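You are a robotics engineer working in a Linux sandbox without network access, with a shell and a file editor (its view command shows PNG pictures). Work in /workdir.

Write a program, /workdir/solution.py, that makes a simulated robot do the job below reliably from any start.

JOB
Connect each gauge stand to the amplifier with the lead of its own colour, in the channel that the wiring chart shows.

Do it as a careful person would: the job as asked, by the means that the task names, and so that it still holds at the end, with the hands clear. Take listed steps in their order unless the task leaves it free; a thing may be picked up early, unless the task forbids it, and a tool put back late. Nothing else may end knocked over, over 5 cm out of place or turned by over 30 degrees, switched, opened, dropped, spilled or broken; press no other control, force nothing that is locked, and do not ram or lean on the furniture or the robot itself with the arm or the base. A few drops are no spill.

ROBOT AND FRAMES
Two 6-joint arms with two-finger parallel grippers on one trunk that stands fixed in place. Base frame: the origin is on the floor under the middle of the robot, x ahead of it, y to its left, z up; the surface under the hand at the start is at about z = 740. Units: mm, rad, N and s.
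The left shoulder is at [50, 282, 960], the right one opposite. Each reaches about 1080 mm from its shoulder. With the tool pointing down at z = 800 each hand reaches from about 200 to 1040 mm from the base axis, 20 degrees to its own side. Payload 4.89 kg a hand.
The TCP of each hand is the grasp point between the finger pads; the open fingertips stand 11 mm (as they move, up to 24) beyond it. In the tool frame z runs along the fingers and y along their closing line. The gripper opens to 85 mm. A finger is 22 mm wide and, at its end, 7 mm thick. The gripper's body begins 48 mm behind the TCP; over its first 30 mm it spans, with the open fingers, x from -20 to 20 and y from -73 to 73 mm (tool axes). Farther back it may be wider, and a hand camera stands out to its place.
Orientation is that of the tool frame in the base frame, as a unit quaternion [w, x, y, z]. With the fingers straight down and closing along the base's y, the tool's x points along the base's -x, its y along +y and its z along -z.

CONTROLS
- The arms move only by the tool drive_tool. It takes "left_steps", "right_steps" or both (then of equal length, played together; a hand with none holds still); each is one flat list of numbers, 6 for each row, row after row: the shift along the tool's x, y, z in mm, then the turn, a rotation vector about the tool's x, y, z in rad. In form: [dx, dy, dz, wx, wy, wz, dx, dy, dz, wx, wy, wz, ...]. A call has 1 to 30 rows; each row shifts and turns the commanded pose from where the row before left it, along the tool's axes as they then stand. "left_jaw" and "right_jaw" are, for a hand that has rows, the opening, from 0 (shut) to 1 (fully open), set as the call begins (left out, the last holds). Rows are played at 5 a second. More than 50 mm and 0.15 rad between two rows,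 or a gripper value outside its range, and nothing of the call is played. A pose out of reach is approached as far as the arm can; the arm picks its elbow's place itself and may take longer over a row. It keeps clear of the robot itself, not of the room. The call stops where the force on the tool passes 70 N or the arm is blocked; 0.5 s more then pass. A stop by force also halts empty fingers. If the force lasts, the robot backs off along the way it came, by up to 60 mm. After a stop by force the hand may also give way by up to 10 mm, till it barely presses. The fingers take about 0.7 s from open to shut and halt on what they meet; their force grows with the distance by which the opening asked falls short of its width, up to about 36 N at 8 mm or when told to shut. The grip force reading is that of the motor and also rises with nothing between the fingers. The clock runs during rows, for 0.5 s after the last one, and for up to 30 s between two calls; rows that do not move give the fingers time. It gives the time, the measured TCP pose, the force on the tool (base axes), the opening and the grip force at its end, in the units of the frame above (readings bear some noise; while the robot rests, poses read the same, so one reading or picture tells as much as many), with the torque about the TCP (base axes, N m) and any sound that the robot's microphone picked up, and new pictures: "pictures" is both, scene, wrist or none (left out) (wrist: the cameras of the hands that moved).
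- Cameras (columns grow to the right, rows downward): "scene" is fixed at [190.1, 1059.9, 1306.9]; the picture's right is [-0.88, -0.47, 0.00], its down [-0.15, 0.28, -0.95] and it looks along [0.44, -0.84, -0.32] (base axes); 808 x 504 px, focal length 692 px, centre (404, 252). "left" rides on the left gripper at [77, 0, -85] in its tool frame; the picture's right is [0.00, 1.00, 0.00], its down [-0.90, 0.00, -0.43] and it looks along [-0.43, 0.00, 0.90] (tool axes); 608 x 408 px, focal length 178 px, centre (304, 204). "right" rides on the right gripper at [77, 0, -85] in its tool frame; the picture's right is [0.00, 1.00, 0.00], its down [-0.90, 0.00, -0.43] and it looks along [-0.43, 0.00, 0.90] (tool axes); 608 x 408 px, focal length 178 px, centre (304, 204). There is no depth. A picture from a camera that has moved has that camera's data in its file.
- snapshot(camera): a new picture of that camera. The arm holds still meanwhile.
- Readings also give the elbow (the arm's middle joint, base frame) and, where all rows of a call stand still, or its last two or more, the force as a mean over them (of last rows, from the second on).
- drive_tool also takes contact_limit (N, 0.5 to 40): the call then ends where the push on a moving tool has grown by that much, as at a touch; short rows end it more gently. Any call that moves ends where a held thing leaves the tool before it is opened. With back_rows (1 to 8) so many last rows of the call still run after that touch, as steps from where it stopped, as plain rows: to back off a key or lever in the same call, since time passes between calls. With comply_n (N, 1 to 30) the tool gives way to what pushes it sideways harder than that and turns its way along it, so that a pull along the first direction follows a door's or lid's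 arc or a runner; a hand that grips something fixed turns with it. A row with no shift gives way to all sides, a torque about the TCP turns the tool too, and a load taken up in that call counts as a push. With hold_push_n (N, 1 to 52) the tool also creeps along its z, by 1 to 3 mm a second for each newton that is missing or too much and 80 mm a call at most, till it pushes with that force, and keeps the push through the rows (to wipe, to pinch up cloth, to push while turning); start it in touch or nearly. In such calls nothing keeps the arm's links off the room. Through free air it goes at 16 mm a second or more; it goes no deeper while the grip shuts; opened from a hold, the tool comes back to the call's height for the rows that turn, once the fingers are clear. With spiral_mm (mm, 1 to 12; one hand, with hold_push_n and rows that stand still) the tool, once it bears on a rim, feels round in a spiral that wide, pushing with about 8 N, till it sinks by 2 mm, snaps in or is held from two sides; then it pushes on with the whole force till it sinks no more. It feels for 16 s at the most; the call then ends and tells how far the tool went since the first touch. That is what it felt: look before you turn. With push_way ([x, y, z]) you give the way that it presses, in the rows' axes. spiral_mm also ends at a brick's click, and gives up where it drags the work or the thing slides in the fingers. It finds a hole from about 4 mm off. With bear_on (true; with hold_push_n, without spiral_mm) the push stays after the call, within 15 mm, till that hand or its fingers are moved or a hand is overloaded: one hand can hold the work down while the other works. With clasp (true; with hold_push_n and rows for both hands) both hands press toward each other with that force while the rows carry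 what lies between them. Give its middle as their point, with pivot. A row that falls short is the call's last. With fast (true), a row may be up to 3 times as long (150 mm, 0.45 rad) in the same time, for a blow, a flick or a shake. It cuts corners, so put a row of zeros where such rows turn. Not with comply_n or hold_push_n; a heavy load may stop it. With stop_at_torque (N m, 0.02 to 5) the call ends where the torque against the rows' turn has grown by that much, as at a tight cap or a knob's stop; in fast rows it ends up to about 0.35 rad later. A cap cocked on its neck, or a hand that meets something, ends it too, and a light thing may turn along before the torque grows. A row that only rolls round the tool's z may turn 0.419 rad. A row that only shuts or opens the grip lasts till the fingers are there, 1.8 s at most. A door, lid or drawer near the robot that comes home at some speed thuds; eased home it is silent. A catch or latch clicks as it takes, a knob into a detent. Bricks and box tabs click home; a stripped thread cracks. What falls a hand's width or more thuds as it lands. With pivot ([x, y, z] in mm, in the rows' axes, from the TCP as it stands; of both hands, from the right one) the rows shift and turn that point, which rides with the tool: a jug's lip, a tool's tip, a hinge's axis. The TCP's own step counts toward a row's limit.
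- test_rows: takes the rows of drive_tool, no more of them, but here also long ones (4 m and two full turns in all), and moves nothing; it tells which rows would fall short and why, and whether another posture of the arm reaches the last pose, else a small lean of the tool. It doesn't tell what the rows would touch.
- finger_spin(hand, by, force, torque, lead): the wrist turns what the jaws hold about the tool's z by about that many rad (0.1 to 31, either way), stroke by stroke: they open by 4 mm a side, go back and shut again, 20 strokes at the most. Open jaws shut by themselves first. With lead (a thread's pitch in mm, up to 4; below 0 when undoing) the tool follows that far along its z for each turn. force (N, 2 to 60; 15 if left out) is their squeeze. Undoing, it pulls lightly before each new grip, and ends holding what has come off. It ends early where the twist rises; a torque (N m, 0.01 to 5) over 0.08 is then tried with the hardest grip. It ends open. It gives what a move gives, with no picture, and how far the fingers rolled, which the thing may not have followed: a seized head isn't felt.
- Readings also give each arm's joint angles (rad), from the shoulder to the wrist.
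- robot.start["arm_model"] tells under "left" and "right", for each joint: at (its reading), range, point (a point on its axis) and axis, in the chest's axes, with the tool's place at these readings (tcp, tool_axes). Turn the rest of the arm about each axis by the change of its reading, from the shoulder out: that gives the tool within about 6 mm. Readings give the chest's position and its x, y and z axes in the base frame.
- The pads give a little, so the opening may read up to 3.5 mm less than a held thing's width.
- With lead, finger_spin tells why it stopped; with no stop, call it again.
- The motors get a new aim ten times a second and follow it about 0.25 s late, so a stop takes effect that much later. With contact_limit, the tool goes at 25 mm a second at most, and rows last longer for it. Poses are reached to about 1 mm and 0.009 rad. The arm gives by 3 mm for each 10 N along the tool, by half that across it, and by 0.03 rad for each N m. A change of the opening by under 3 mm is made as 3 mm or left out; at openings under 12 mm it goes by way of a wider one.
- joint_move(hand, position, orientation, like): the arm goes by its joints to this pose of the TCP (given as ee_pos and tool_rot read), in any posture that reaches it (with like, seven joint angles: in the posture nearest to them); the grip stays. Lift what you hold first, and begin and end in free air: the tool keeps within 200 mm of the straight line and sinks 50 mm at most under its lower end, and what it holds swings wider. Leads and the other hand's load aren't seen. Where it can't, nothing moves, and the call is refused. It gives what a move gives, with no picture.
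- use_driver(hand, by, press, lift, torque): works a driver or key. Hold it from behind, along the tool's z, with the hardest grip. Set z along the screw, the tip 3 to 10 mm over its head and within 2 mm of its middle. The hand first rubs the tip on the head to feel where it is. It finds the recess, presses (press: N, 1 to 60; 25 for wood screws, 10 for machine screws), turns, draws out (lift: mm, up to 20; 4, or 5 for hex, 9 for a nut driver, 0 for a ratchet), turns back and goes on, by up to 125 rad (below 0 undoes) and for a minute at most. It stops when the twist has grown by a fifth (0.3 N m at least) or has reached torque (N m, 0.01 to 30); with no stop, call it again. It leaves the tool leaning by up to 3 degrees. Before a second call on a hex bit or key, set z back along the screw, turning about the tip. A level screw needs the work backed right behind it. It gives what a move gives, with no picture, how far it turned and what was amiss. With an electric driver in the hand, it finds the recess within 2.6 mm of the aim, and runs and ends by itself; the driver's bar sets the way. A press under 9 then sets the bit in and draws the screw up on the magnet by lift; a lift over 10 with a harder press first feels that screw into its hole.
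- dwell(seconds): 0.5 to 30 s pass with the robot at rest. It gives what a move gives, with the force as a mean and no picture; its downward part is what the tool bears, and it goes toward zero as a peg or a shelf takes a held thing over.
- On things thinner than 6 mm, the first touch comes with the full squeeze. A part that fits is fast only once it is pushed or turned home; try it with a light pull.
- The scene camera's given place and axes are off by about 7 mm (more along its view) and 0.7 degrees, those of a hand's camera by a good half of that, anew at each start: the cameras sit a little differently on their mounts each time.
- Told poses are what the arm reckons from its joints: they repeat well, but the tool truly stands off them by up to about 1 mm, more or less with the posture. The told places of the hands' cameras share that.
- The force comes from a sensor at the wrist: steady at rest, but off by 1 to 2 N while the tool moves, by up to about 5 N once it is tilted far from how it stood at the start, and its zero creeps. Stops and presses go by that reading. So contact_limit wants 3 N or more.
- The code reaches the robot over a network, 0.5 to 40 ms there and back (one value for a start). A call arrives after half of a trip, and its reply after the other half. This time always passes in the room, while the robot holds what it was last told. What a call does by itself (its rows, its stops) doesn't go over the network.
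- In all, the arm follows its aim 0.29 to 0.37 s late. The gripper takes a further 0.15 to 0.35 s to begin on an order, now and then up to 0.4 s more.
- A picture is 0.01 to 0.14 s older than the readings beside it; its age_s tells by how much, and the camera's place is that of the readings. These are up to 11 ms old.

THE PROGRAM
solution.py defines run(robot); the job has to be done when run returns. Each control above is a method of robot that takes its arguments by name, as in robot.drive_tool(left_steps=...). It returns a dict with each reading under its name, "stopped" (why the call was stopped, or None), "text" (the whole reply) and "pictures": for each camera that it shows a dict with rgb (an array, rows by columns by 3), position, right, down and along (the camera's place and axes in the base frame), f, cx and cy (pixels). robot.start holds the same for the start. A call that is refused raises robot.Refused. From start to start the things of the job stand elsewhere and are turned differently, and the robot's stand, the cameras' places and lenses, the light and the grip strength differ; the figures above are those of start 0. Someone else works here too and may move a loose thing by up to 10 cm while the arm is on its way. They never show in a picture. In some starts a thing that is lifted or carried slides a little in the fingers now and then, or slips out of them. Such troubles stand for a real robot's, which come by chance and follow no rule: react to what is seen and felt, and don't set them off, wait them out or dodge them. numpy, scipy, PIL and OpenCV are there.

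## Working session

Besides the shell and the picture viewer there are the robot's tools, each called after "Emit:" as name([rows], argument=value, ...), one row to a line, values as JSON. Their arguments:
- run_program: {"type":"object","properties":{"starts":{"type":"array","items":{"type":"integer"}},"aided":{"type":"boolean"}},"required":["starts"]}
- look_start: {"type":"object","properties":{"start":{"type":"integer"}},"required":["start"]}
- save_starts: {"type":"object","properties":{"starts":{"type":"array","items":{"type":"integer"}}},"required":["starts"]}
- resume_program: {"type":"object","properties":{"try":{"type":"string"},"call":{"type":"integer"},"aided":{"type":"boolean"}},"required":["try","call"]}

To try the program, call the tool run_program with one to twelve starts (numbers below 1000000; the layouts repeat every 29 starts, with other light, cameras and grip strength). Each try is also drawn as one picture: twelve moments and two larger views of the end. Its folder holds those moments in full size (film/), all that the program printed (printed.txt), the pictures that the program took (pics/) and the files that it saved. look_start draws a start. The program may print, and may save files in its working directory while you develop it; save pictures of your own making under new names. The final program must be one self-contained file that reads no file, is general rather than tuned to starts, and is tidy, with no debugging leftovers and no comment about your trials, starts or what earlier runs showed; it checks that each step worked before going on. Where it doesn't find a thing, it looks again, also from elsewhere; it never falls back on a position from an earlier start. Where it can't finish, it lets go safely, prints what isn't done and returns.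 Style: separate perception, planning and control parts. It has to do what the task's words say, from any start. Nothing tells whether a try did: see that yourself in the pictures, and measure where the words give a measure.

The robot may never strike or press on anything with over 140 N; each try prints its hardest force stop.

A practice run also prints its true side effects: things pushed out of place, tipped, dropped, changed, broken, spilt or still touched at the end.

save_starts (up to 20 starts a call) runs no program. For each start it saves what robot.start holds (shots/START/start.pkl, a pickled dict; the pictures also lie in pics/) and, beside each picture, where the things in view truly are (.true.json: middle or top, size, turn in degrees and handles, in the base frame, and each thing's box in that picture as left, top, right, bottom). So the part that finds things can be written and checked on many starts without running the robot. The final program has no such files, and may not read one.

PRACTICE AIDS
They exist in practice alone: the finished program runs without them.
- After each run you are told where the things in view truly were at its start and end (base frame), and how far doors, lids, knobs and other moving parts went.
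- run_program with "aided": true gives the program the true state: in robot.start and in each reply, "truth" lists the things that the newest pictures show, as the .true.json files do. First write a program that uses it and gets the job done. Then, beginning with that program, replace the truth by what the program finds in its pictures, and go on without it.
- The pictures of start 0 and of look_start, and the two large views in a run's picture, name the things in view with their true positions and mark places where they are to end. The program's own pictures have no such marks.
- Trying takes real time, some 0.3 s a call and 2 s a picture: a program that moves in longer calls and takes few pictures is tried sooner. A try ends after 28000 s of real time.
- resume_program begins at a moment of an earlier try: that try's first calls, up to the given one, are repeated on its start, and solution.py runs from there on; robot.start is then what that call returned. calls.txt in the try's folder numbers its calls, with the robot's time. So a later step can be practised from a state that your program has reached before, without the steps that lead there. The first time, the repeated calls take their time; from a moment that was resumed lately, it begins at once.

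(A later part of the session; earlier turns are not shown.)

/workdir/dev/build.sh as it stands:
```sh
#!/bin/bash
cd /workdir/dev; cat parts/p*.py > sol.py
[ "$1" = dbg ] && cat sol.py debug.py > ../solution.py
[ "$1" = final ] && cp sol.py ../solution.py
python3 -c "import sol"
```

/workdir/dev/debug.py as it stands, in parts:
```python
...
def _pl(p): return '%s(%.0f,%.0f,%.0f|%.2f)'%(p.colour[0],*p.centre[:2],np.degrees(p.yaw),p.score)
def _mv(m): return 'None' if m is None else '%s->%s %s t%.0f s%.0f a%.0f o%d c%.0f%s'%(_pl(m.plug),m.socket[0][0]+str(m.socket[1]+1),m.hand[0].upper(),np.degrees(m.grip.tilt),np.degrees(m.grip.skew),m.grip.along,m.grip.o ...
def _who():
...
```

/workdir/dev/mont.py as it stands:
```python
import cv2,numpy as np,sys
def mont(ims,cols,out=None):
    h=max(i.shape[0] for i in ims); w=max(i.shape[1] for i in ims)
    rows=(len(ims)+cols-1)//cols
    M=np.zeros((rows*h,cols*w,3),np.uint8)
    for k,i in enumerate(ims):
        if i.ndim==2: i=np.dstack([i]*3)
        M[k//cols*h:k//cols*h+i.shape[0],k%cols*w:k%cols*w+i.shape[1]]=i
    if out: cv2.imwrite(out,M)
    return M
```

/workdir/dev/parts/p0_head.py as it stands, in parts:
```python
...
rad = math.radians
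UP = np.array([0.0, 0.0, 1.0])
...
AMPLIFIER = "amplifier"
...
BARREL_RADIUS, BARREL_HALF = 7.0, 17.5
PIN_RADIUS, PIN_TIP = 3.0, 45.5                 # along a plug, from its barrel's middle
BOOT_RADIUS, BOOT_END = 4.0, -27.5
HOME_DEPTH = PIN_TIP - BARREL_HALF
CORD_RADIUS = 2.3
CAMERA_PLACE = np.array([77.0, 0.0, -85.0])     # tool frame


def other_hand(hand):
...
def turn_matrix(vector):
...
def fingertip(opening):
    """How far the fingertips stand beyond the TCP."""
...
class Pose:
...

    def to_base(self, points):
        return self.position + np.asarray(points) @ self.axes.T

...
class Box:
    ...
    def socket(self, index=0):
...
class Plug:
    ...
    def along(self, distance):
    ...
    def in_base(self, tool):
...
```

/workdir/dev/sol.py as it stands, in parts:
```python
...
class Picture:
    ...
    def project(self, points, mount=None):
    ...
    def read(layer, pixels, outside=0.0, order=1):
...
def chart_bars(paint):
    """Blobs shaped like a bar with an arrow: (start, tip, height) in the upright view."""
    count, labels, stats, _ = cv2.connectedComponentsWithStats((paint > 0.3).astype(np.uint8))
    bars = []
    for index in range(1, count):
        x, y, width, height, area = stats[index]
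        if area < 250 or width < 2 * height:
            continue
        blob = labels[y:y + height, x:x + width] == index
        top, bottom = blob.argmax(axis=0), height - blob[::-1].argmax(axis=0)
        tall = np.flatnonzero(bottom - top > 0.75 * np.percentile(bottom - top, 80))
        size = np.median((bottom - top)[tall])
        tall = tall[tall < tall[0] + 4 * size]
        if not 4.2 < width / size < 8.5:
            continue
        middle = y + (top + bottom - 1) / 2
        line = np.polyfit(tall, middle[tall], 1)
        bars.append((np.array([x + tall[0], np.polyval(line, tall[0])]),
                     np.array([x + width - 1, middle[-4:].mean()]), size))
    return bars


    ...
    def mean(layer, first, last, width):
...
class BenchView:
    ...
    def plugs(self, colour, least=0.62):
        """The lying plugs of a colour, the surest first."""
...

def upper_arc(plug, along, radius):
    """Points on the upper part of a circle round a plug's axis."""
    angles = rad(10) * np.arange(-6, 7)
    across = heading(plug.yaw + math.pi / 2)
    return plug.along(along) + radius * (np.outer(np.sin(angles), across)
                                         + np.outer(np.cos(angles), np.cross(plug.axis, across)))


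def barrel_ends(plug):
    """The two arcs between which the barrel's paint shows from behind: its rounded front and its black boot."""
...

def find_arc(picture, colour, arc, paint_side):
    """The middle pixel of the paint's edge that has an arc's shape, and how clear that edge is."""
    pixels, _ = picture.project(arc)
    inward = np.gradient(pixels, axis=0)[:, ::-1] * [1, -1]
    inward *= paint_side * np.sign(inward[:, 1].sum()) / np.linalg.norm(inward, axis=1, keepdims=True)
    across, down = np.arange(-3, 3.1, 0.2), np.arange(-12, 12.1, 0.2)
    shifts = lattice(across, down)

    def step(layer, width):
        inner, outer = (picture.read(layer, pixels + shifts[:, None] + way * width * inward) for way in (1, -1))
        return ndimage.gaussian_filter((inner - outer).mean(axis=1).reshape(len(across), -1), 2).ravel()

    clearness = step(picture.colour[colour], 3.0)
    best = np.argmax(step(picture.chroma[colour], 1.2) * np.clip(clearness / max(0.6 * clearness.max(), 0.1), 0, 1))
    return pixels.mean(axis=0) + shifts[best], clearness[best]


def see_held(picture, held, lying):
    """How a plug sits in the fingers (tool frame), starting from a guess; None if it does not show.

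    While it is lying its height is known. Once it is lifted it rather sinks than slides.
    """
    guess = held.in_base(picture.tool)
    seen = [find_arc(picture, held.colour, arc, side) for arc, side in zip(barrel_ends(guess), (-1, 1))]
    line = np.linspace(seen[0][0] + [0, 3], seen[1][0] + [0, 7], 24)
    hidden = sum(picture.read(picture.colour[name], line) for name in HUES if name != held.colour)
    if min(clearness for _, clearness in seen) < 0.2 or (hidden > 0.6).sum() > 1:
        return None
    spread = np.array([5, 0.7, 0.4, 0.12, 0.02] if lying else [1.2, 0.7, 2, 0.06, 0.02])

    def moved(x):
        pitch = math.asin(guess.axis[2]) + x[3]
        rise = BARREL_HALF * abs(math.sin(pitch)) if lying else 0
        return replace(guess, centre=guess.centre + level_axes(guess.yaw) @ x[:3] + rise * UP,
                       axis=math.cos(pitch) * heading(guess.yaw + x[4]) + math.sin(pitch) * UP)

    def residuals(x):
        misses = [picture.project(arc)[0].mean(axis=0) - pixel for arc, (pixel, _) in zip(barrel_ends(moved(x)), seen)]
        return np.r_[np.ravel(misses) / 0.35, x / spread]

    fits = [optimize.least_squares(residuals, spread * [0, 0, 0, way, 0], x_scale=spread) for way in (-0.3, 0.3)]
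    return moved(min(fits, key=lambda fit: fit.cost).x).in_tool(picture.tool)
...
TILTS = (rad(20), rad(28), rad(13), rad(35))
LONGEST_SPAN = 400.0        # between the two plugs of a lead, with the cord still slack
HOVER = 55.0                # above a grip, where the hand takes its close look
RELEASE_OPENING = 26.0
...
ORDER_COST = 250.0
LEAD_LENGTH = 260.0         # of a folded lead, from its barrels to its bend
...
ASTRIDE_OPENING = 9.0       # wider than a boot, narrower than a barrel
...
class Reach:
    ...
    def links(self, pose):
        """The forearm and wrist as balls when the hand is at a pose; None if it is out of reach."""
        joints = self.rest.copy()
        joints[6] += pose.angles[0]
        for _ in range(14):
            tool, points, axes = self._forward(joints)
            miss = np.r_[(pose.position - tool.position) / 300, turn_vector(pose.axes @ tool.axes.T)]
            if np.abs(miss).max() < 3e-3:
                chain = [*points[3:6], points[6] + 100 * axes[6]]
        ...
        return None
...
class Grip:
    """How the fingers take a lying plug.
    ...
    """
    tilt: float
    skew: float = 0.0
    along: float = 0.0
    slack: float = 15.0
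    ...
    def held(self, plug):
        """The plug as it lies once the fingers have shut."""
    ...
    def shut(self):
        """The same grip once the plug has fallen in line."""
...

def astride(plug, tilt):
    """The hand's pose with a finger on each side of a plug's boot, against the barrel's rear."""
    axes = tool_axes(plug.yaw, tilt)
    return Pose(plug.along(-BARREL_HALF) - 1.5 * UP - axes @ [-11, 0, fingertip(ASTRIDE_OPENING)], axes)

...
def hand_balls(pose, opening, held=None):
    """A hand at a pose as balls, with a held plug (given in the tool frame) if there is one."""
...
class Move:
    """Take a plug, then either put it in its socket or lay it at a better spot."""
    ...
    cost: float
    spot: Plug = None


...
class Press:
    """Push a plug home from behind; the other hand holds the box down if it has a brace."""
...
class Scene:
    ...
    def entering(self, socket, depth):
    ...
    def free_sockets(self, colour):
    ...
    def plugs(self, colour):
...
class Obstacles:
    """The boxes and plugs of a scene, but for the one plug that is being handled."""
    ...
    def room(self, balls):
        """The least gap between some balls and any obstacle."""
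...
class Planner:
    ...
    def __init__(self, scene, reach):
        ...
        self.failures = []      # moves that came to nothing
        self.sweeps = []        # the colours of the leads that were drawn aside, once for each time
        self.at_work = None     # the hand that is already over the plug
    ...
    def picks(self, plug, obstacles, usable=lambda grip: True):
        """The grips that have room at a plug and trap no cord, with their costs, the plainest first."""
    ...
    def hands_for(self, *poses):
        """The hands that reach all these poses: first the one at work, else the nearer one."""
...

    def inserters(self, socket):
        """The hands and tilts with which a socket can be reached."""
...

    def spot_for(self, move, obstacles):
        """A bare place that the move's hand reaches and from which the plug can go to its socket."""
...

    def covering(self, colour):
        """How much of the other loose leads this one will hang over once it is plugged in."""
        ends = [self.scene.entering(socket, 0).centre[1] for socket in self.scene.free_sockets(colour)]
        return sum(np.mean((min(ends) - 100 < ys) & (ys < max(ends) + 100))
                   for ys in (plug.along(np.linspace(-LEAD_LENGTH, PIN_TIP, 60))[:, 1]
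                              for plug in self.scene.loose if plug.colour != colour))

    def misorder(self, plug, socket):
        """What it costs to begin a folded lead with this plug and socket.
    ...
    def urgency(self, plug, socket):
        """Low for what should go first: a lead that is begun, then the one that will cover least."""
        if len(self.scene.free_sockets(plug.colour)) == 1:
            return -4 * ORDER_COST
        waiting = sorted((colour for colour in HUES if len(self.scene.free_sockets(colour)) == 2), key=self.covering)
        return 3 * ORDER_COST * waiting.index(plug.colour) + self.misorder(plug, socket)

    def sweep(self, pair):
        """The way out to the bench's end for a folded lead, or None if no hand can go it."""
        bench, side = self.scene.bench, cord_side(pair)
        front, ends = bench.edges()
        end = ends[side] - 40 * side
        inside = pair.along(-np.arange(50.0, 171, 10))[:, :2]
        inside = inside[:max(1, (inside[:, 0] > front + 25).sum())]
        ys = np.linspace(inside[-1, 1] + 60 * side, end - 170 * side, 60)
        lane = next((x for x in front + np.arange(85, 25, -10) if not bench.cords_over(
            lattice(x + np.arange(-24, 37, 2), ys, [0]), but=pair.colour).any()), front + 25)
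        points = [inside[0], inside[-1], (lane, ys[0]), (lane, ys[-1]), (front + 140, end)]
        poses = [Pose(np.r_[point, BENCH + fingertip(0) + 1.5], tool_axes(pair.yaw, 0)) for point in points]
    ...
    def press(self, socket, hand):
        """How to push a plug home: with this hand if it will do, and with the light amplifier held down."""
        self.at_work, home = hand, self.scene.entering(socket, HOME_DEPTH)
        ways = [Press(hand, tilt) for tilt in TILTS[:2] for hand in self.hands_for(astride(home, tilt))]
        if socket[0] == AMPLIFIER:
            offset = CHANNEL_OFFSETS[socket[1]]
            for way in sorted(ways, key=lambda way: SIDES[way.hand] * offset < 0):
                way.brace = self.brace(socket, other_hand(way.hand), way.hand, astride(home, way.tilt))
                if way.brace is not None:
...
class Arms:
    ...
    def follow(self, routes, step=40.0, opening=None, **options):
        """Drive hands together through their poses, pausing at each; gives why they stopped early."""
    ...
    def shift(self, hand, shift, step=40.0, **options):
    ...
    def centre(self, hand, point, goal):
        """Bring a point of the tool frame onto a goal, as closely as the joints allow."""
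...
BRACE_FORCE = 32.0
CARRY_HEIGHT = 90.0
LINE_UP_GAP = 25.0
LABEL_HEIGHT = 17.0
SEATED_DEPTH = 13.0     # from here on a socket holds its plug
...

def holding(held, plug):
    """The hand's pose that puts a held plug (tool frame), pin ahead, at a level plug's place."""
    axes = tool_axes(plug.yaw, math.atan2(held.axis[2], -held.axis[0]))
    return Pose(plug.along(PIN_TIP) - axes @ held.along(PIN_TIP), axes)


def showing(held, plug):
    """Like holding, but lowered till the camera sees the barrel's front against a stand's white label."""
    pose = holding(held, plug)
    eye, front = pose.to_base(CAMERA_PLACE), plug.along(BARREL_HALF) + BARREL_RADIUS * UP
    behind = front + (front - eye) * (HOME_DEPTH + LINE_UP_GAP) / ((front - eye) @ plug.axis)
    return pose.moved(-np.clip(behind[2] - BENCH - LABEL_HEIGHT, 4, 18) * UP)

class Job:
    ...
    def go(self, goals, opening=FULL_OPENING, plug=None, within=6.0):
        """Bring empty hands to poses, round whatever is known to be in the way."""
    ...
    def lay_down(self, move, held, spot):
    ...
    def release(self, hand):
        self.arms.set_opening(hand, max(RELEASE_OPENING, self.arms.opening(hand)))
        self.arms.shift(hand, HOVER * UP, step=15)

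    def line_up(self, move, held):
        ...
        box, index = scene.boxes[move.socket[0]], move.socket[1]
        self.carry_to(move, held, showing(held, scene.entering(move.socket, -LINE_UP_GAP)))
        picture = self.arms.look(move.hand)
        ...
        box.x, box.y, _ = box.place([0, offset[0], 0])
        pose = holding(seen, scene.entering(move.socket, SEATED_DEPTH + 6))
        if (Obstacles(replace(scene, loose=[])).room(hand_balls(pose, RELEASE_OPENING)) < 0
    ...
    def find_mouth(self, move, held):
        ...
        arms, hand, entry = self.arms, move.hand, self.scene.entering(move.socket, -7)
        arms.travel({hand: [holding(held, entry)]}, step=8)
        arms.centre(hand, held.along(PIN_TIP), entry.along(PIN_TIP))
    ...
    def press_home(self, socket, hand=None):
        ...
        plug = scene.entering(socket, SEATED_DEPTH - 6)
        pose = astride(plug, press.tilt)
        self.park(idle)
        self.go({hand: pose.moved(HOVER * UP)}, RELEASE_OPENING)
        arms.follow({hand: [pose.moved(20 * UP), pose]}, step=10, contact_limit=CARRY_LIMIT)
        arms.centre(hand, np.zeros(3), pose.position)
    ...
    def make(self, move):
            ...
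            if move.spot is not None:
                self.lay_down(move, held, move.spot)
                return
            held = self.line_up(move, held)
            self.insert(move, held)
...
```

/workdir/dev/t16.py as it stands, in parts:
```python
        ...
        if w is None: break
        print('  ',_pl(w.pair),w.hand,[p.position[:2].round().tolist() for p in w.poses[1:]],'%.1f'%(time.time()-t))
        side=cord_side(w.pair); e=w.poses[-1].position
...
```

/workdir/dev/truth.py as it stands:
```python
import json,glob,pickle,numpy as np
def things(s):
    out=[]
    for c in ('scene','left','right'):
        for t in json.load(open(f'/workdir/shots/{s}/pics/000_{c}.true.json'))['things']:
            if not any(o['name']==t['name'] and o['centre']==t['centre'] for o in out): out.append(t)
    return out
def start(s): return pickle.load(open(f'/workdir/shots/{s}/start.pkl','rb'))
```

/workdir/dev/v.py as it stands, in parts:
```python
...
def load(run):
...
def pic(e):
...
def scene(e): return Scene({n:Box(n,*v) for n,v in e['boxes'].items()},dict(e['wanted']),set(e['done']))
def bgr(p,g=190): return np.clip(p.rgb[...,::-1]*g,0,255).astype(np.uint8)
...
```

```bash
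cd /workdir/dev; python3 -c "
import truth,numpy as np
m=truth.start(0)['arm_model']
for h in m: print(h,np.round(m[h]['range'],2).tolist(),np.round(m[h]['at'],2))
for s in list(range(32))+[58,59,60]:
    T=sorted([t for t in truth.things(s) if 'stand' in t['name'] or 'ampl' in t['name']],key=lambda t:-t['centre'][1])
    if len(T)>1: print(s,[(t['name'][0],int(t['centre'][0]),int(t['centre'][1]),int((t['yaw']+45)%90-45)) for t in T])
" | tr -d "' "
```

```text
left[[-2.97,2.97],[-1.66,1.95],[0.0,0.0],[0.03,2.86],[-1.15,4.76],[-2.97,2.97],[-3.05,3.05]][0.080.080.1.771.851.570.07]
right[[-2.97,2.97],[-1.66,1.95],[0.0,0.0],[0.03,2.86],[-1.15,4.76],[-2.97,2.97],[-3.05,3.05]][0.040.270.1.571.841.570.04]
0[(g,907,361,-3),(g,889,234,-4),(g,925,-141,-19),(g,961,-271,-11)]
1[(g,880,268,2),(g,905,143,5),(g,879,-230,-14),(g,913,-367,-9)]
2[(g,841,-98,-1),(g,879,-281,8),(g,855,-406,11)]
3[(g,898,-227,-9),(g,887,-364,-34)]
4[(g,980,264,2),(g,945,121,7),(g,928,-375,-12)]
5[(g,851,377,19),(g,904,219,-1),(g,836,50,0),(g,883,-256,-15)]
7[(g,917,198,-3),(g,925,-289,-8),(g,926,-402,-2)]
8[(g,822,196,-10),(g,877,77,3),(g,816,-296,-9),(g,832,-409,-9)]
9[(g,877,351,-7),(g,885,238,12),(g,889,-146,-8),(g,881,-260,4)]
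10[(g,835,210,4),(g,830,61,-1),(g,852,-275,-3)]
12[(g,879,266,-2),(g,933,123,-14),(g,932,-247,-8),(g,910,-378,-10)]
13[(g,850,300,-12),(g,838,182,1),(g,838,-175,-7)]
14[(g,827,135,-9),(g,852,-250,-17)]
15[(g,819,252,16),(g,857,-71,-10),(g,883,-250,-8),(g,865,-367,-7)]
16[(g,964,349,-9),(g,929,224,11),(g,932,48,1)]
17[(g,919,236,-1),(g,930,134,1),(g,906,-342,14)]
18[(g,899,-237,-1),(g,890,-376,-23)]
20[(g,834,255,-4),(g,844,125,-9),(g,851,-243,6),(g,840,-348,-4)]
23[(g,873,410,9),(g,886,268,-8),(g,879,-78,-10)]
24[(g,886,299,-2),(g,898,189,9),(g,870,-203,-12),(g,844,-317,-5)]
25[(g,908,400,11),(g,882,280,13),(g,875,-201,-21)]
26[(g,874,223,17),(g,860,77,-15),(g,844,-285,2),(g,853,-412,-6)]
27[(g,842,326,14),(g,840,187,-1),(g,829,-195,-7),(g,879,-316,-12)]
28[(g,841,-50,-2),(g,856,-239,-26),(g,850,-372,-15)]
29[(g,907,361,-3),(g,889,234,-4),(g,925,-141,-19),(g,961,-271,-11)]
30[(g,836,-50,0),(g,879,-230,-14)]
31[(g,873,77,10),(g,841,-98,-1),(g,879,-281,8),(g,855,-406,11)]
58[(g,907,361,-3),(g,889,234,-4),(g,925,-141,-19),(g,961,-271,-11)]
59[(g,880,268,2),(g,905,143,5),(g,836,-50,0),(g,879,-230,-14)]
60[(g,896,228,16),(g,873,77,10),(g,879,-281,8),(g,855,-406,11)]
```

```bash
cd /workdir/dev; python3 - <<'EOF'
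from v import *
L=load('012_start10')
for k in (0,1,2,3,5,9,13):
    T=L[k]['truth']; T=T if isinstance(T,list) else T['things']
    print(k,L[k]['who'],[(t['centre'][:2],t['yaw']) for t in T if 'stand' in t['name'] and t['centre'][1]<-300])
a=cv2.imread('/workdir/shots/10/pics/000_right.png')[::-1,::-1]; b=bgr(pic(L[1]))[::-1,::-1]
mont([a,b],2,'m0.png')
EOF
```

```text
0 survey/look_from []
1 survey/look_from []
2 survey/look_from [([951.0, -376.0], -93.0)]
3 survey/look_from [([951.0, -376.0], -93.0)]
5 survey/look_from [([951.0, -376.0], -93.0)]
9 survey/look_from []
13 choose_move/look_from []
```

View /workdir/dev/m0.png

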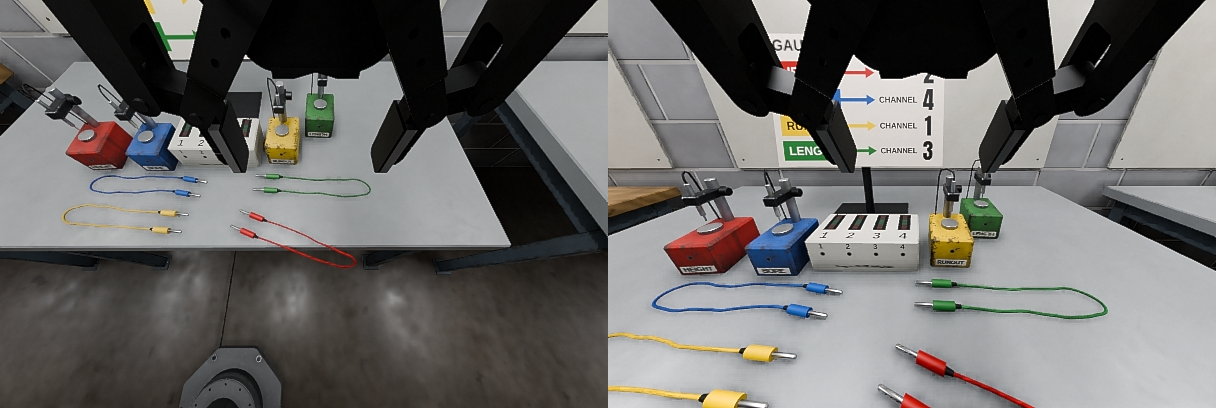

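```bash
cd /workdir/dev; cat > ed.py <<'EOF'
class F:
    def __init__(s,n): import glob; s.p=glob.glob('/workdir/dev/parts/p%d*'%n)[0] if isinstance(n,int) else '/workdir/dev/'+n; s.s=open(s.p).read()
    def __enter__(s): return s
    def __exit__(s,t,*a):
        if t is None: open(s.p,'w').write(s.s)
    def sub(s,a,b):
        assert a in s.s,a
        s.s=s.s.replace(a,b)
    def cut(s,a,b,new):
        i=s.s.index(a); j=s.s.index(b,i) if b else len(s.s); s.s=s.s[:i]+new+s.s[j:]
EOF
python3 - <<'EOF'
from ed import F
with F(0) as f:
    f.sub('''    def to_base(self, points):
        return self.position +''','''    def raised(self, distance):
        """Moved upward between the fingers: straight up unless the hand leans sideways."""
        way = UP - self.axes[2, 1] * self.axes[:, 1]
        return self.moved(distance * way / np.linalg.norm(way))

    def rolled(self, plug, lean):
        """Leant sideways about a plug's axis."""
        turn = turn_matrix(lean * plug.axis)
        return Pose(plug.centre + turn @ (self.position - plug.centre), turn @ self.axes)

    def to_base(self, points):
        return self.position +''')
with F(4) as f:
    f.cut("def upper_arc","def find_arc",'''def barrel_ends(held):
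    """The two arcs between which a held barrel's paint shows: its rounded front and its black boot."""
    angles = rad(10) * np.arange(-6, 7)
    arc = np.outer(np.sin(angles), ACROSS) + np.outer(np.cos(angles), np.cross(held.axis, ACROSS))
    return held.along(BARREL_HALF - 3.2) + BARREL_RADIUS * arc, held.along(-BARREL_HALF - 2) + BOOT_RADIUS * arc


''')
    f.sub("    pixels, _ = picture.project(arc)\n","    pixels, _ = picture.project(picture.tool.to_base(arc))\n")
    f.cut("    guess = held.in_base(picture.tool)\n","    line = np",'''    seen = [find_arc(picture, held.colour, arc, side) for arc, side in zip(barrel_ends(held), (-1, 1))]
''')
    f.cut("    def moved(x):\n",None,'''    own_axes = np.column_stack([held.axis, ACROSS, np.cross(held.axis, ACROSS)])

    def moved(slide, left, rise, pitch, yaw):
        if lying:
            rise += BARREL_HALF * abs(math.sin(pitch))
        axis = own_axes @ [1, yaw, math.tan(pitch)]
        return replace(held, centre=held.centre + own_axes @ [slide, left, rise], axis=axis / np.linalg.norm(axis))

    def residuals(x):
        middles = [picture.project(picture.tool.to_base(arc))[0].mean(axis=0) for arc in barrel_ends(moved(*x))]
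        return np.r_[np.ravel(np.subtract(middles, [pixel for pixel, _ in seen])) / 0.35, x / spread]

    fits = [optimize.least_squares(residuals, spread * [0, 0, 0, way, 0], x_scale=spread) for way in (-0.3, 0.3)]
    return moved(*min(fits, key=lambda fit: fit.cost).x)
''')
    f.sub("0.06, 0.02])\n\n    own","0.06, 0.02])\n    own")
with F(0) as f:
    f.sub("# tool frame\n","# tool frame\nACROSS = np.array([0.0, 1.0, 0.0])              # tool frame: the fingers' closing line\n")
with F(5) as f:
    f.sub("joints[6] += pose.angles[0]","joints[6] -= pose.angles[0]")
    f.sub("LONGEST_SPAN =","LEANS = (0.0, rad(14), rad(-14), rad(27), rad(-27))\nLONGEST_SPAN =")
    f.sub("    spot: Plug = None\n","    lean: float = 0.0\n    spot: Plug = None\n")
    f.sub("    tilt: float\n    brace: Pose = None","    tilt: float\n    lean: float\n    brace: Pose = None")
    f.sub("def astride(plug, tilt):","def astride(plug, tilt, lean):")
    f.sub("    return Pose(plug.along(-BARREL_HALF) - 1.5 * UP - axes @ [-11, 0, fingertip(ASTRIDE_OPENING)], axes)",
          "    corner = plug.along(-BARREL_HALF) - 1.5 * UP\n    return Pose(corner - axes @ [-11, 0, fingertip(ASTRIDE_OPENING)], axes).rolled(plug, lean)")
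    f.cut("    def inserters","    def spot_for",'''    def lean_at(self, socket, pose):
        """The least sideways lean with which a hand that is at a socket keeps clear of the boxes, or None."""
        home, fixed = self.scene.entering(socket, HOME_DEPTH), Obstacles(replace(self.scene, loose=[]))
        for lean in LEANS:
            leant = pose.rolled(home, lean)
            poses = [leant, leant.raised(HOVER), leant.moved(-LINE_UP_GAP * home.axis).moved(CARRY_HEIGHT * UP)]
            if all(fixed.room(hand_balls(pose, RELEASE_OPENING)) > 1 for pose in poses):
                return lean
        return None

    def inserters(self, socket):
        """The hands and tilts with which a socket can be reached, each with the lean that it takes."""
        home, ways = self.scene.entering(socket, HOME_DEPTH), {}
        for tilt in TILTS:
            pose = Grip(tilt).pose(home)
            lean = self.lean_at(socket, pose)
            if lean is not None:
                ways.update({(hand, tilt): lean for hand in self.hands_for(pose.rolled(home, lean))})
        return ways

    def direct(self, plug, socket, obstacles):
        """The best move that takes a plug straight to its socket, or None."""
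        inserters, home = self.inserters(socket), self.scene.entering(socket, HOME_DEPTH)
        for cost, grip in itertools.islice(self.picks(plug, obstacles, lambda grip: grip.can_insert), 30):
            pick = grip.pose(plug)
            for hand in self.hands_for(pick, pick.moved(HOVER * UP), grip.shut().pose(home)):
                if (hand, grip.tilt) in inserters:
                    return Move(plug, hand, grip, socket, cost, inserters[hand, grip.tilt])
        return None

''')
    f.sub("HOVER = 55.0 ","CARRY_HEIGHT = 90.0\nLINE_UP_GAP = 25.0          # between a pin and its socket, where the hand takes its last look\nHOVER = 55.0 ")
    f.cut("    def covering","    def misorder",'''    def covering(self, colour):
        """How much of the other loose leads this one will hang over, or near, once it is plugged in."""
        ends = [self.scene.entering(socket, 0).centre[1] for socket in self.scene.free_sockets(colour)]
        ys = np.ravel([plug.along(np.linspace(-LEAD_LENGTH, PIN_TIP, 30))[:, 1]
                       for plug in self.scene.loose if plug.colour != colour])
        return np.exp(-np.abs(ys - np.clip(ys, min(ends), max(ends))) / 40).sum()

''')
    f.sub('''        if len(self.scene.free_sockets(plug.colour)) == 1:
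            return -4 * ORDER_COST
''','''        if len(self.scene.free_sockets(plug.colour)) == 1:
            return -4 * ORDER_COST
        if self.relayed is not None and (socket, plug.colour) == (self.relayed.socket, self.relayed.plug.colour):
            if plug is min(self.scene.plugs(plug.colour),
                           key=lambda own: np.linalg.norm(own.centre - self.relayed.spot.centre)):
                return -ORDER_COST
''')
    f.sub("a lead that is begun, then","what is begun, then")
    f.sub("        self.sweeps = [] ","        self.relayed = None     # the last move that only brought a plug to a better spot\n        self.sweeps = [] ")
    f.cut("        ways = [Press(hand","        if socket[0] == AMPLIFIER:",'''        leans = {tilt: self.lean_at(socket, astride(home, tilt, 0)) for tilt in TILTS[:2]}
        ways = [Press(hand, tilt, lean) for tilt, lean in leans.items() if lean is not None
                for hand in self.hands_for(astride(home, tilt, lean))]
''')
    f.sub("way.hand, astride(home, way.tilt))","way.hand, astride(home, way.tilt, way.lean))")
    f.sub("        end = ends[side] - 40 * side\n","        end = ends[side] + 10 * side\n")
    f.sub("end - 170 * side","end - 220 * side")
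    f.sub("(front + 140, end)","(front + 150, end)")
with F(7) as f:
    f.sub("CARRY_HEIGHT = 90.0\n",""); f.sub("LINE_UP_GAP = 25.0\n","")
    f.sub("def holding(held, plug):","def holding(held, plug, lean):")
    f.sub("held.along(PIN_TIP), axes)\n","held.along(PIN_TIP), axes).rolled(plug, lean)\n")
    f.sub("def showing(held, plug):","def showing(held, plug, lean):")
    f.sub("    pose = holding(held, plug)\n","    pose = holding(held, plug, 0)\n")
    f.sub("4, 18) * UP)","4, 18) * UP).rolled(plug, lean)")
    f.sub("-LINE_UP_GAP)))","-LINE_UP_GAP), move.lean))")
    f.sub("SEATED_DEPTH + 6))","SEATED_DEPTH + 6), move.lean)")
    f.sub("holding(held, entry)]","holding(held, entry, move.lean)]")
    f.sub("astride(plug, press.tilt)","astride(plug, press.tilt, press.lean)")
    f.sub("self.go({hand: pose.moved(HOVER * UP)}, RELEASE_OPENING)","self.go({hand: pose.raised(HOVER)}, RELEASE_OPENING)")
    f.sub("[pose.moved(20 * UP), pose]","[pose.raised(20), pose]")
    f.sub("        self.arms.shift(hand, HOVER * UP, step=15)","        self.arms.follow({hand: [self.arms.aims[hand].raised(HOVER)]}, step=15)")
    f.sub("                self.lay_down(move, held, move.spot)\n","                self.lay_down(move, held, move.spot)\n                self.planner.relayed = move\n")
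with F('debug.py') as f:
    f.sub("m.cost,'' if","m.cost,(' lean%.0f'%np.degrees(m.lean) if m.lean else '') if")
with F('t7.py') as f:
    f.sub("m.cost,'' if","m.cost,(' lean%.0f'%np.degrees(m.lean) if m.lean else '') if")
with F('t16.py') as f:
    f.sub("        print('  ',_pl(w.pair)","        if 0: print('  ',_pl(w.pair)")
EOF
./build.sh dbg;  python3 t16.py | sed 's/|[0-9.]*//g; s/, /,/g; s/   */ /g'; python3 t13.py | tail -4
```

```text
011_start0 620.0 55
 g(776,-103,88)->g1 R t20 s0 a0 o29 c0 y(702,87,-99)->a1 L t20 s15 a0 o35 c22 lean14 press l True b(802,77,-113)->b1 L t20 s25 a0 o40 c38 r(694,-414,100)->a2 R t20 s0 a0 o29 c0 press l True [('r',True),('r',True)]
011_start16 672.0 47
 g(846,-59,85)->g1 R t35 s-25 a0 o40 c56 b(840,141,-85)->b1 L t28 s34 a0 o46 c57 y(746,510,-100)->a1 L t20 s15 a0 o35 c22 press l True r(746,-410,100)->a2 R t20 s0 a0 o29 c0 press l True [('r',True),('r',True)]
012_start1 570.0 -49
 g(786,-224,101)->g1 R t20 s-165 a7 o35 c163 RELAYg(724,-300,101) b(797,127,-86)->b1 L t28 s15 a0 o35 c28 y(644,414,-100)->a1 L t20 s15 a0 o35 c22 press l True r(644,-508,100)->a2 R t20 s0 a0 o29 c0 press l True [('r',True),('r',True)]
012_start10 572.0 -104
 g(755,-248,86)->g1 R t35 s-25 a0 o40 c56 lean14 y(650,-9,-95)->a1 R t20 s0 a0 o29 c0 press l True b(745,-34,-101)->b1 R t28 s165 a7 o35 c169 RELAYb(676,40,-101) r(646,-562,100)->a2 R t20 s0 a0 o29 c0 press l True [('r',True),('r',True)]
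012_start16 672.0 46
 g(846,-59,84)->g1 R t35 s-25 a0 o40 c56 b(840,141,-85)->b1 L t28 s34 a0 o46 c57 y(746,508,-100)->a1 L t20 s15 a0 o35 c22 press l True r(746,-412,100)->a2 R t20 s0 a0 o29 c0 press l True [('r',True),('r',True)]
012_start3 622.0 -39
 g(818,-123,98)->g1 R t20 s-25 a0 o33 c52 b(814,42,-85)->b1 L t20 s0 a0 o29 c0 y(696,412,-100)->a1 L t20 s15 a0 o35 c22 press l True r(696,-512,100)->a2 R t20 s0 a0 o29 c0 press l True [('r',True),('r',True)]
012_start5 572.0 50
 g(777,-121,94)->g1 R t20 s0 a0 o29 c0 b(786,252,-60)->b1 L t20 s0 a0 o29 c0 y(646,512,-100)->a1 L t20 s15 a0 o35 c22 press l True r(646,-412,100)->a2 R t20 s0 a0 o29 c0 press l True [('r',True),('r',True)]
012_start6 622.0 -99
 g(833,-134,119)->g1 R t20 s-180 a0 o29 c133 RELAYg(772,-200,89) y(697,-51,-101)->a1 R t20 s0 a0 o29 c0 press l True b(816,-11,-122)->b1 L t13 s34 a-6 o46 c70 r(696,-558,100)->a2 R t20 s0 a0 o29 c0 press l True [('r',True),('r',True)]
012_start7 622.0 -108
 g(807,-189,84)->g1 R t28 s-15 a-6 o35 c35 b(786,-71,-88)->b1 L t28 s15 a0 o35 c28 y(696,360,-100)->a1 L t20 s15 a0 o35 c22 press l True r(696,-560,100)->a2 R t20 s0 a0 o29 c0 press l True [('r',True),('r',True)]
012_start9 620.0 53
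 b(792,81,-99)->b1 L t20 s15 a0 o35 c22 g(793,-89,100)->g1 L t20 s-180 a0 o29 c133 RELAYg(724,-140,100) y(694,514,-100)->a1 L t20 s15 a0 o35 c22 press l True r(694,-410,100)->a2 R t20 s0 a0 o29 c0 press l True [('r',True),('r',True)]
7 47 y f2 t20 a0 pitch -0.2/0 d[-0.7 -0.9 -0. ]
9 56 r f0 t20 a-6 pitch 0.2/0 d[-0.5 -0.5 -0.2] | pitch -3.4/0 d[-0.4 -0.2 -1.1]
1 59 [ 0.07 -0.74  0.01 -0.09] [0.48 0.65 0.43 0.1 ] [1.85 0.69 0.51 0.29]
0 29 [ 0.14 -0.84 -0.05 -0.3 ] [0.57 0.61 0.47 0.44] [0.88 0.74 0.46 0.5 ]
```

```bash
cd /workdir/dev; wc -l parts/*; cat build.sh; cat ed.py; cat parts/p0_head.py
```

```text
  224 parts/p0_head.py
  111 parts/p1_picture.py
  217 parts/p2_boxes.py
  102 parts/p3_chart.py
  234 parts/p4_plugs.py
  470 parts/p5_plan.py
  118 parts/p6_control.py
  411 parts/p7_job.py
 1887 total
#!/bin/bash
cd /workdir/dev; cat parts/p*.py > sol.py
[ "$1" = dbg ] && cat sol.py debug.py > ../solution.py
[ "$1" = final ] && cp sol.py ../solution.py
python3 -c "import sol"
class F:
    def __init__(s,n): import glob; s.p=glob.glob('/workdir/dev/parts/p%d*'%n)[0] if isinstance(n,int) else '/workdir/dev/'+n; s.s=open(s.p).read()
    def __enter__(s): return s
    def __exit__(s,t,*a):
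        if t is None: open(s.p,'w').write(s.s)
    def sub(s,a,b):
        assert a in s.s,a
        s.s=s.s.replace(a,b)
    def cut(s,a,b,new):
        i=s.s.index(a); j=s.s.index(b,i) if b else len(s.s); s.s=s.s[:i]+new+s.s[j:]
"""Wire four gauge stands to the amplifier as the wiring chart shows.

The file has four parts: perception (pictures to places), planning (places to
grips and routes), control (guarded arm moves) and the job that joins them.
Lengths are in mm, angles in rad and forces in N, all in the base frame.
"""
import functools
import itertools
import math
from dataclasses import dataclass, field, replace

import cv2
import numpy as np
from scipy import ndimage, optimize, spatial
from scipy.spatial.transform import Rotation

# ----------------------------------------------------------------------------
# Dimensions and geometry
# ----------------------------------------------------------------------------

rad = math.radians
UP = np.array([0.0, 0.0, 1.0])
SIDES = {"left": 1, "right": -1}
HUES = {"red": 2, "yellow": 48, "green": 122, "blue": 213}
AMPLIFIER = "amplifier"

BENCH = 740.0
SOCKET_HEIGHT = 45.0
CHANNEL_OFFSETS = (75.0, 25.0, -25.0, -75.0)    # channels 1 to 4, to the left
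BOX_DEPTH = 110.0
BARREL_RADIUS, BARREL_HALF = 7.0, 17.5
PIN_RADIUS, PIN_TIP = 3.0, 45.5                 # along a plug, from its barrel's middle
BOOT_RADIUS, BOOT_END = 4.0, -27.5
HOME_DEPTH = PIN_TIP - BARREL_HALF
CORD_RADIUS = 2.3
CAMERA_PLACE = np.array([77.0, 0.0, -85.0])     # tool frame
ACROSS = np.array([0.0, 1.0, 0.0])              # tool frame: the fingers' closing line


def other_hand(hand):
    return "left" if hand == "right" else "right"


def heading(yaw):
    return np.array([math.cos(yaw), math.sin(yaw), 0.0])


def level_axes(yaw):
    """Columns: ahead, left and up for something that is turned by yaw."""
    return np.column_stack([heading(yaw), heading(yaw + math.pi / 2), UP])


def wrap(angle):
    return (angle + math.pi) % (2 * math.pi) - math.pi


def turn_matrix(vector):
    return Rotation.from_rotvec(vector).as_matrix()


def turn_vector(matrix):
    return Rotation.from_matrix(matrix).as_rotvec()


def tool_axes(yaw, tilt):
    """Fingers point down, swung forward by tilt toward yaw; the camera trails."""
    z = math.sin(tilt) * heading(yaw) - math.cos(tilt) * UP
    x = -math.cos(tilt) * heading(yaw) - math.sin(tilt) * UP
    return np.column_stack([x, heading(yaw + math.pi / 2), z])


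def lattice(*axes):
    return np.array(list(itertools.product(*axes)), float)


def fingertip(opening):
    """How far the fingertips stand beyond the TCP."""
    return 24.0 - 0.92 * (57.15 - math.sqrt(57.15 ** 2 - (opening / 2 - 4.9) ** 2))


@functools.lru_cache(maxsize=None)
def gripper_balls(opening):
    """The hand with its camera as balls: rows of x, y, z, radius (tool frame)."""
    tip, inner = fingertip(opening), opening / 2
    joint = np.array([inner + 25.0, tip - 49.0])
    knuckle = np.array([56.0 + 0.08 * opening, -64.0 - 0.27 * opening])
    half = [(x, inner + 3.5, tip - back, 3.5) for x in (-7.5, 0, 7.5) for back in (3.5, 10)]
    half += [(x, inner + 7.0, tip - back, 7.0) for x in (-5, 5) for back in (18, 27, 36)]
    half += [(x, inner + 15.0, tip - 42.0, 7.0) for x in (-6, 6)]
    for share in np.linspace(0, 1, 5):
        half += [(x, *(joint + share * (knuckle - joint)), 8.0) for x in (-6, 6)]
        half += [(x, inner + 8.0 + share * (5.0 - inner), tip - 46.0 - 50.0 * share, 8.0)
                 for x in (-12, 12)]
    half += [(0, 22.0, -72.0, 23.0), (0, 42.0, -84.0, 14.0)]
    balls = half + [(x, -y, z, r) for x, y, z, r in half]
    balls += [(0, 0, z, 42.0) for z in range(-110, -280, -28)]
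    balls += [(88.0, 0, -100.0, 32.0), (55.0, 0, -115.0, 20.0)]
    return np.array(balls, float)


@dataclass
class Pose:
    position: np.ndarray
    axes: np.ndarray

    def moved(self, shift):
        return Pose(self.position + shift, self.axes)

    def raised(self, distance):
        """Moved upward between the fingers: straight up unless the hand leans sideways."""
        way = UP - self.axes[2, 1] * self.axes[:, 1]
        return self.moved(distance * way / np.linalg.norm(way))

    def rolled(self, plug, lean):
        """Leant sideways about a plug's axis."""
        turn = turn_matrix(lean * plug.axis)
        return Pose(plug.centre + turn @ (self.position - plug.centre), turn @ self.axes)

    def to_base(self, points):
        return self.position + np.asarray(points) @ self.axes.T

    def to_tool(self, points):
        return (np.asarray(points) - self.position) @ self.axes

    @property
    def angles(self):
        """Yaw, tilt and sideways lean."""
        return Rotation.from_matrix(self.axes @ tool_axes(0, 0)).as_euler("ZYX") * [1, -1, 1]

    def toward(self, other, share):
        """A pose in between; the wrist turns by way of straight ahead."""
        angles = self.angles + share * (other.angles - self.angles)
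        axes = Rotation.from_euler("ZYX", angles * [1, -1, 1]).as_matrix() @ tool_axes(0, 0)
        return Pose(self.position + share * (other.position - self.position), axes)

    def gap(self, other):
        """Distance and angle to another pose."""
        return (np.linalg.norm(other.position - self.position),
                np.linalg.norm(other.angles - self.angles))


def subdivide(poses, step, turn):
    """The poses after the first, with more between them: step mm and turn rad apart at most."""
    fine = []
    for start, end in zip(poses, poses[1:]):
        distance, angle = start.gap(end)
        count = max(1, math.ceil(distance / step), math.ceil(angle / turn))
        fine += [start.toward(end, (k + 1) / count) for k in range(count)]
    return fine


@dataclass
class Box:
    """A gauge stand (named by its colour) or the amplifier.

    x, y is the middle of its front face; yaw is the way that a plug goes in.
    """
    name: str
    x: float
    y: float
    yaw: float

    @property
    def half_width(self):
        return 105.0 if self.name == AMPLIFIER else 40.0

    @property
    def offsets(self):
        return CHANNEL_OFFSETS if self.name == AMPLIFIER else (0.0,)

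    def place(self, points):
        """From (into the box, to the left, above the bench) to the base frame."""
        return np.array([self.x, self.y, BENCH]) + np.asarray(points) @ level_axes(self.yaw).T

    def local(self, points):
        return (np.asarray(points) - [self.x, self.y, BENCH]) @ level_axes(self.yaw)

    def socket(self, index=0):
        return self.place([0.0, self.offsets[index], SOCKET_HEIGHT])

    def blocks(self):
        """Its solid parts, each as lowest and highest corner in its own frame."""
        body = ((0, -self.half_width, 0), (BOX_DEPTH, self.half_width, 72))
        return [body] if self.name == AMPLIFIER else [body, ((26, -38, 70), (BOX_DEPTH, 24, 192))]


@dataclass
class Plug:
    """A plug: the middle of its barrel and the way that its pin points."""
    colour: str
    centre: np.ndarray
    axis: np.ndarray
    score: float = 0.0

    @property
    def yaw(self):
        return math.atan2(self.axis[1], self.axis[0])

    def along(self, distance):
        return self.centre + np.multiply.outer(distance, self.axis)

    def balls(self):
        """The plug as balls: rows of x, y, z, radius."""
        places, radii = np.array([(-24, 4), (-12, 7), (-6, 7), (0, 7), (6, 7), (12, 7),
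                                  (24, 3), (33, 3), (42.5, 3)]).T
        return np.column_stack([self.along(places), radii])

    def in_tool(self, tool):
        return replace(self, centre=tool.to_tool(self.centre), axis=self.axis @ tool.axes)

    def in_base(self, tool):
        return replace(self, centre=tool.to_base(self.centre), axis=tool.axes @ self.axis)


def lying_plug(colour, x, y, yaw, score=0.0):
    return Plug(colour, np.array([x, y, BENCH + BARREL_RADIUS]), heading(yaw), score)


def entering_plug(colour, box, index, depth):
    """A plug in line with a socket, with its pin's tip depth mm inside."""
    axis = heading(box.yaw)
    return Plug(colour, box.socket(index) + (depth - PIN_TIP) * axis, axis)
```

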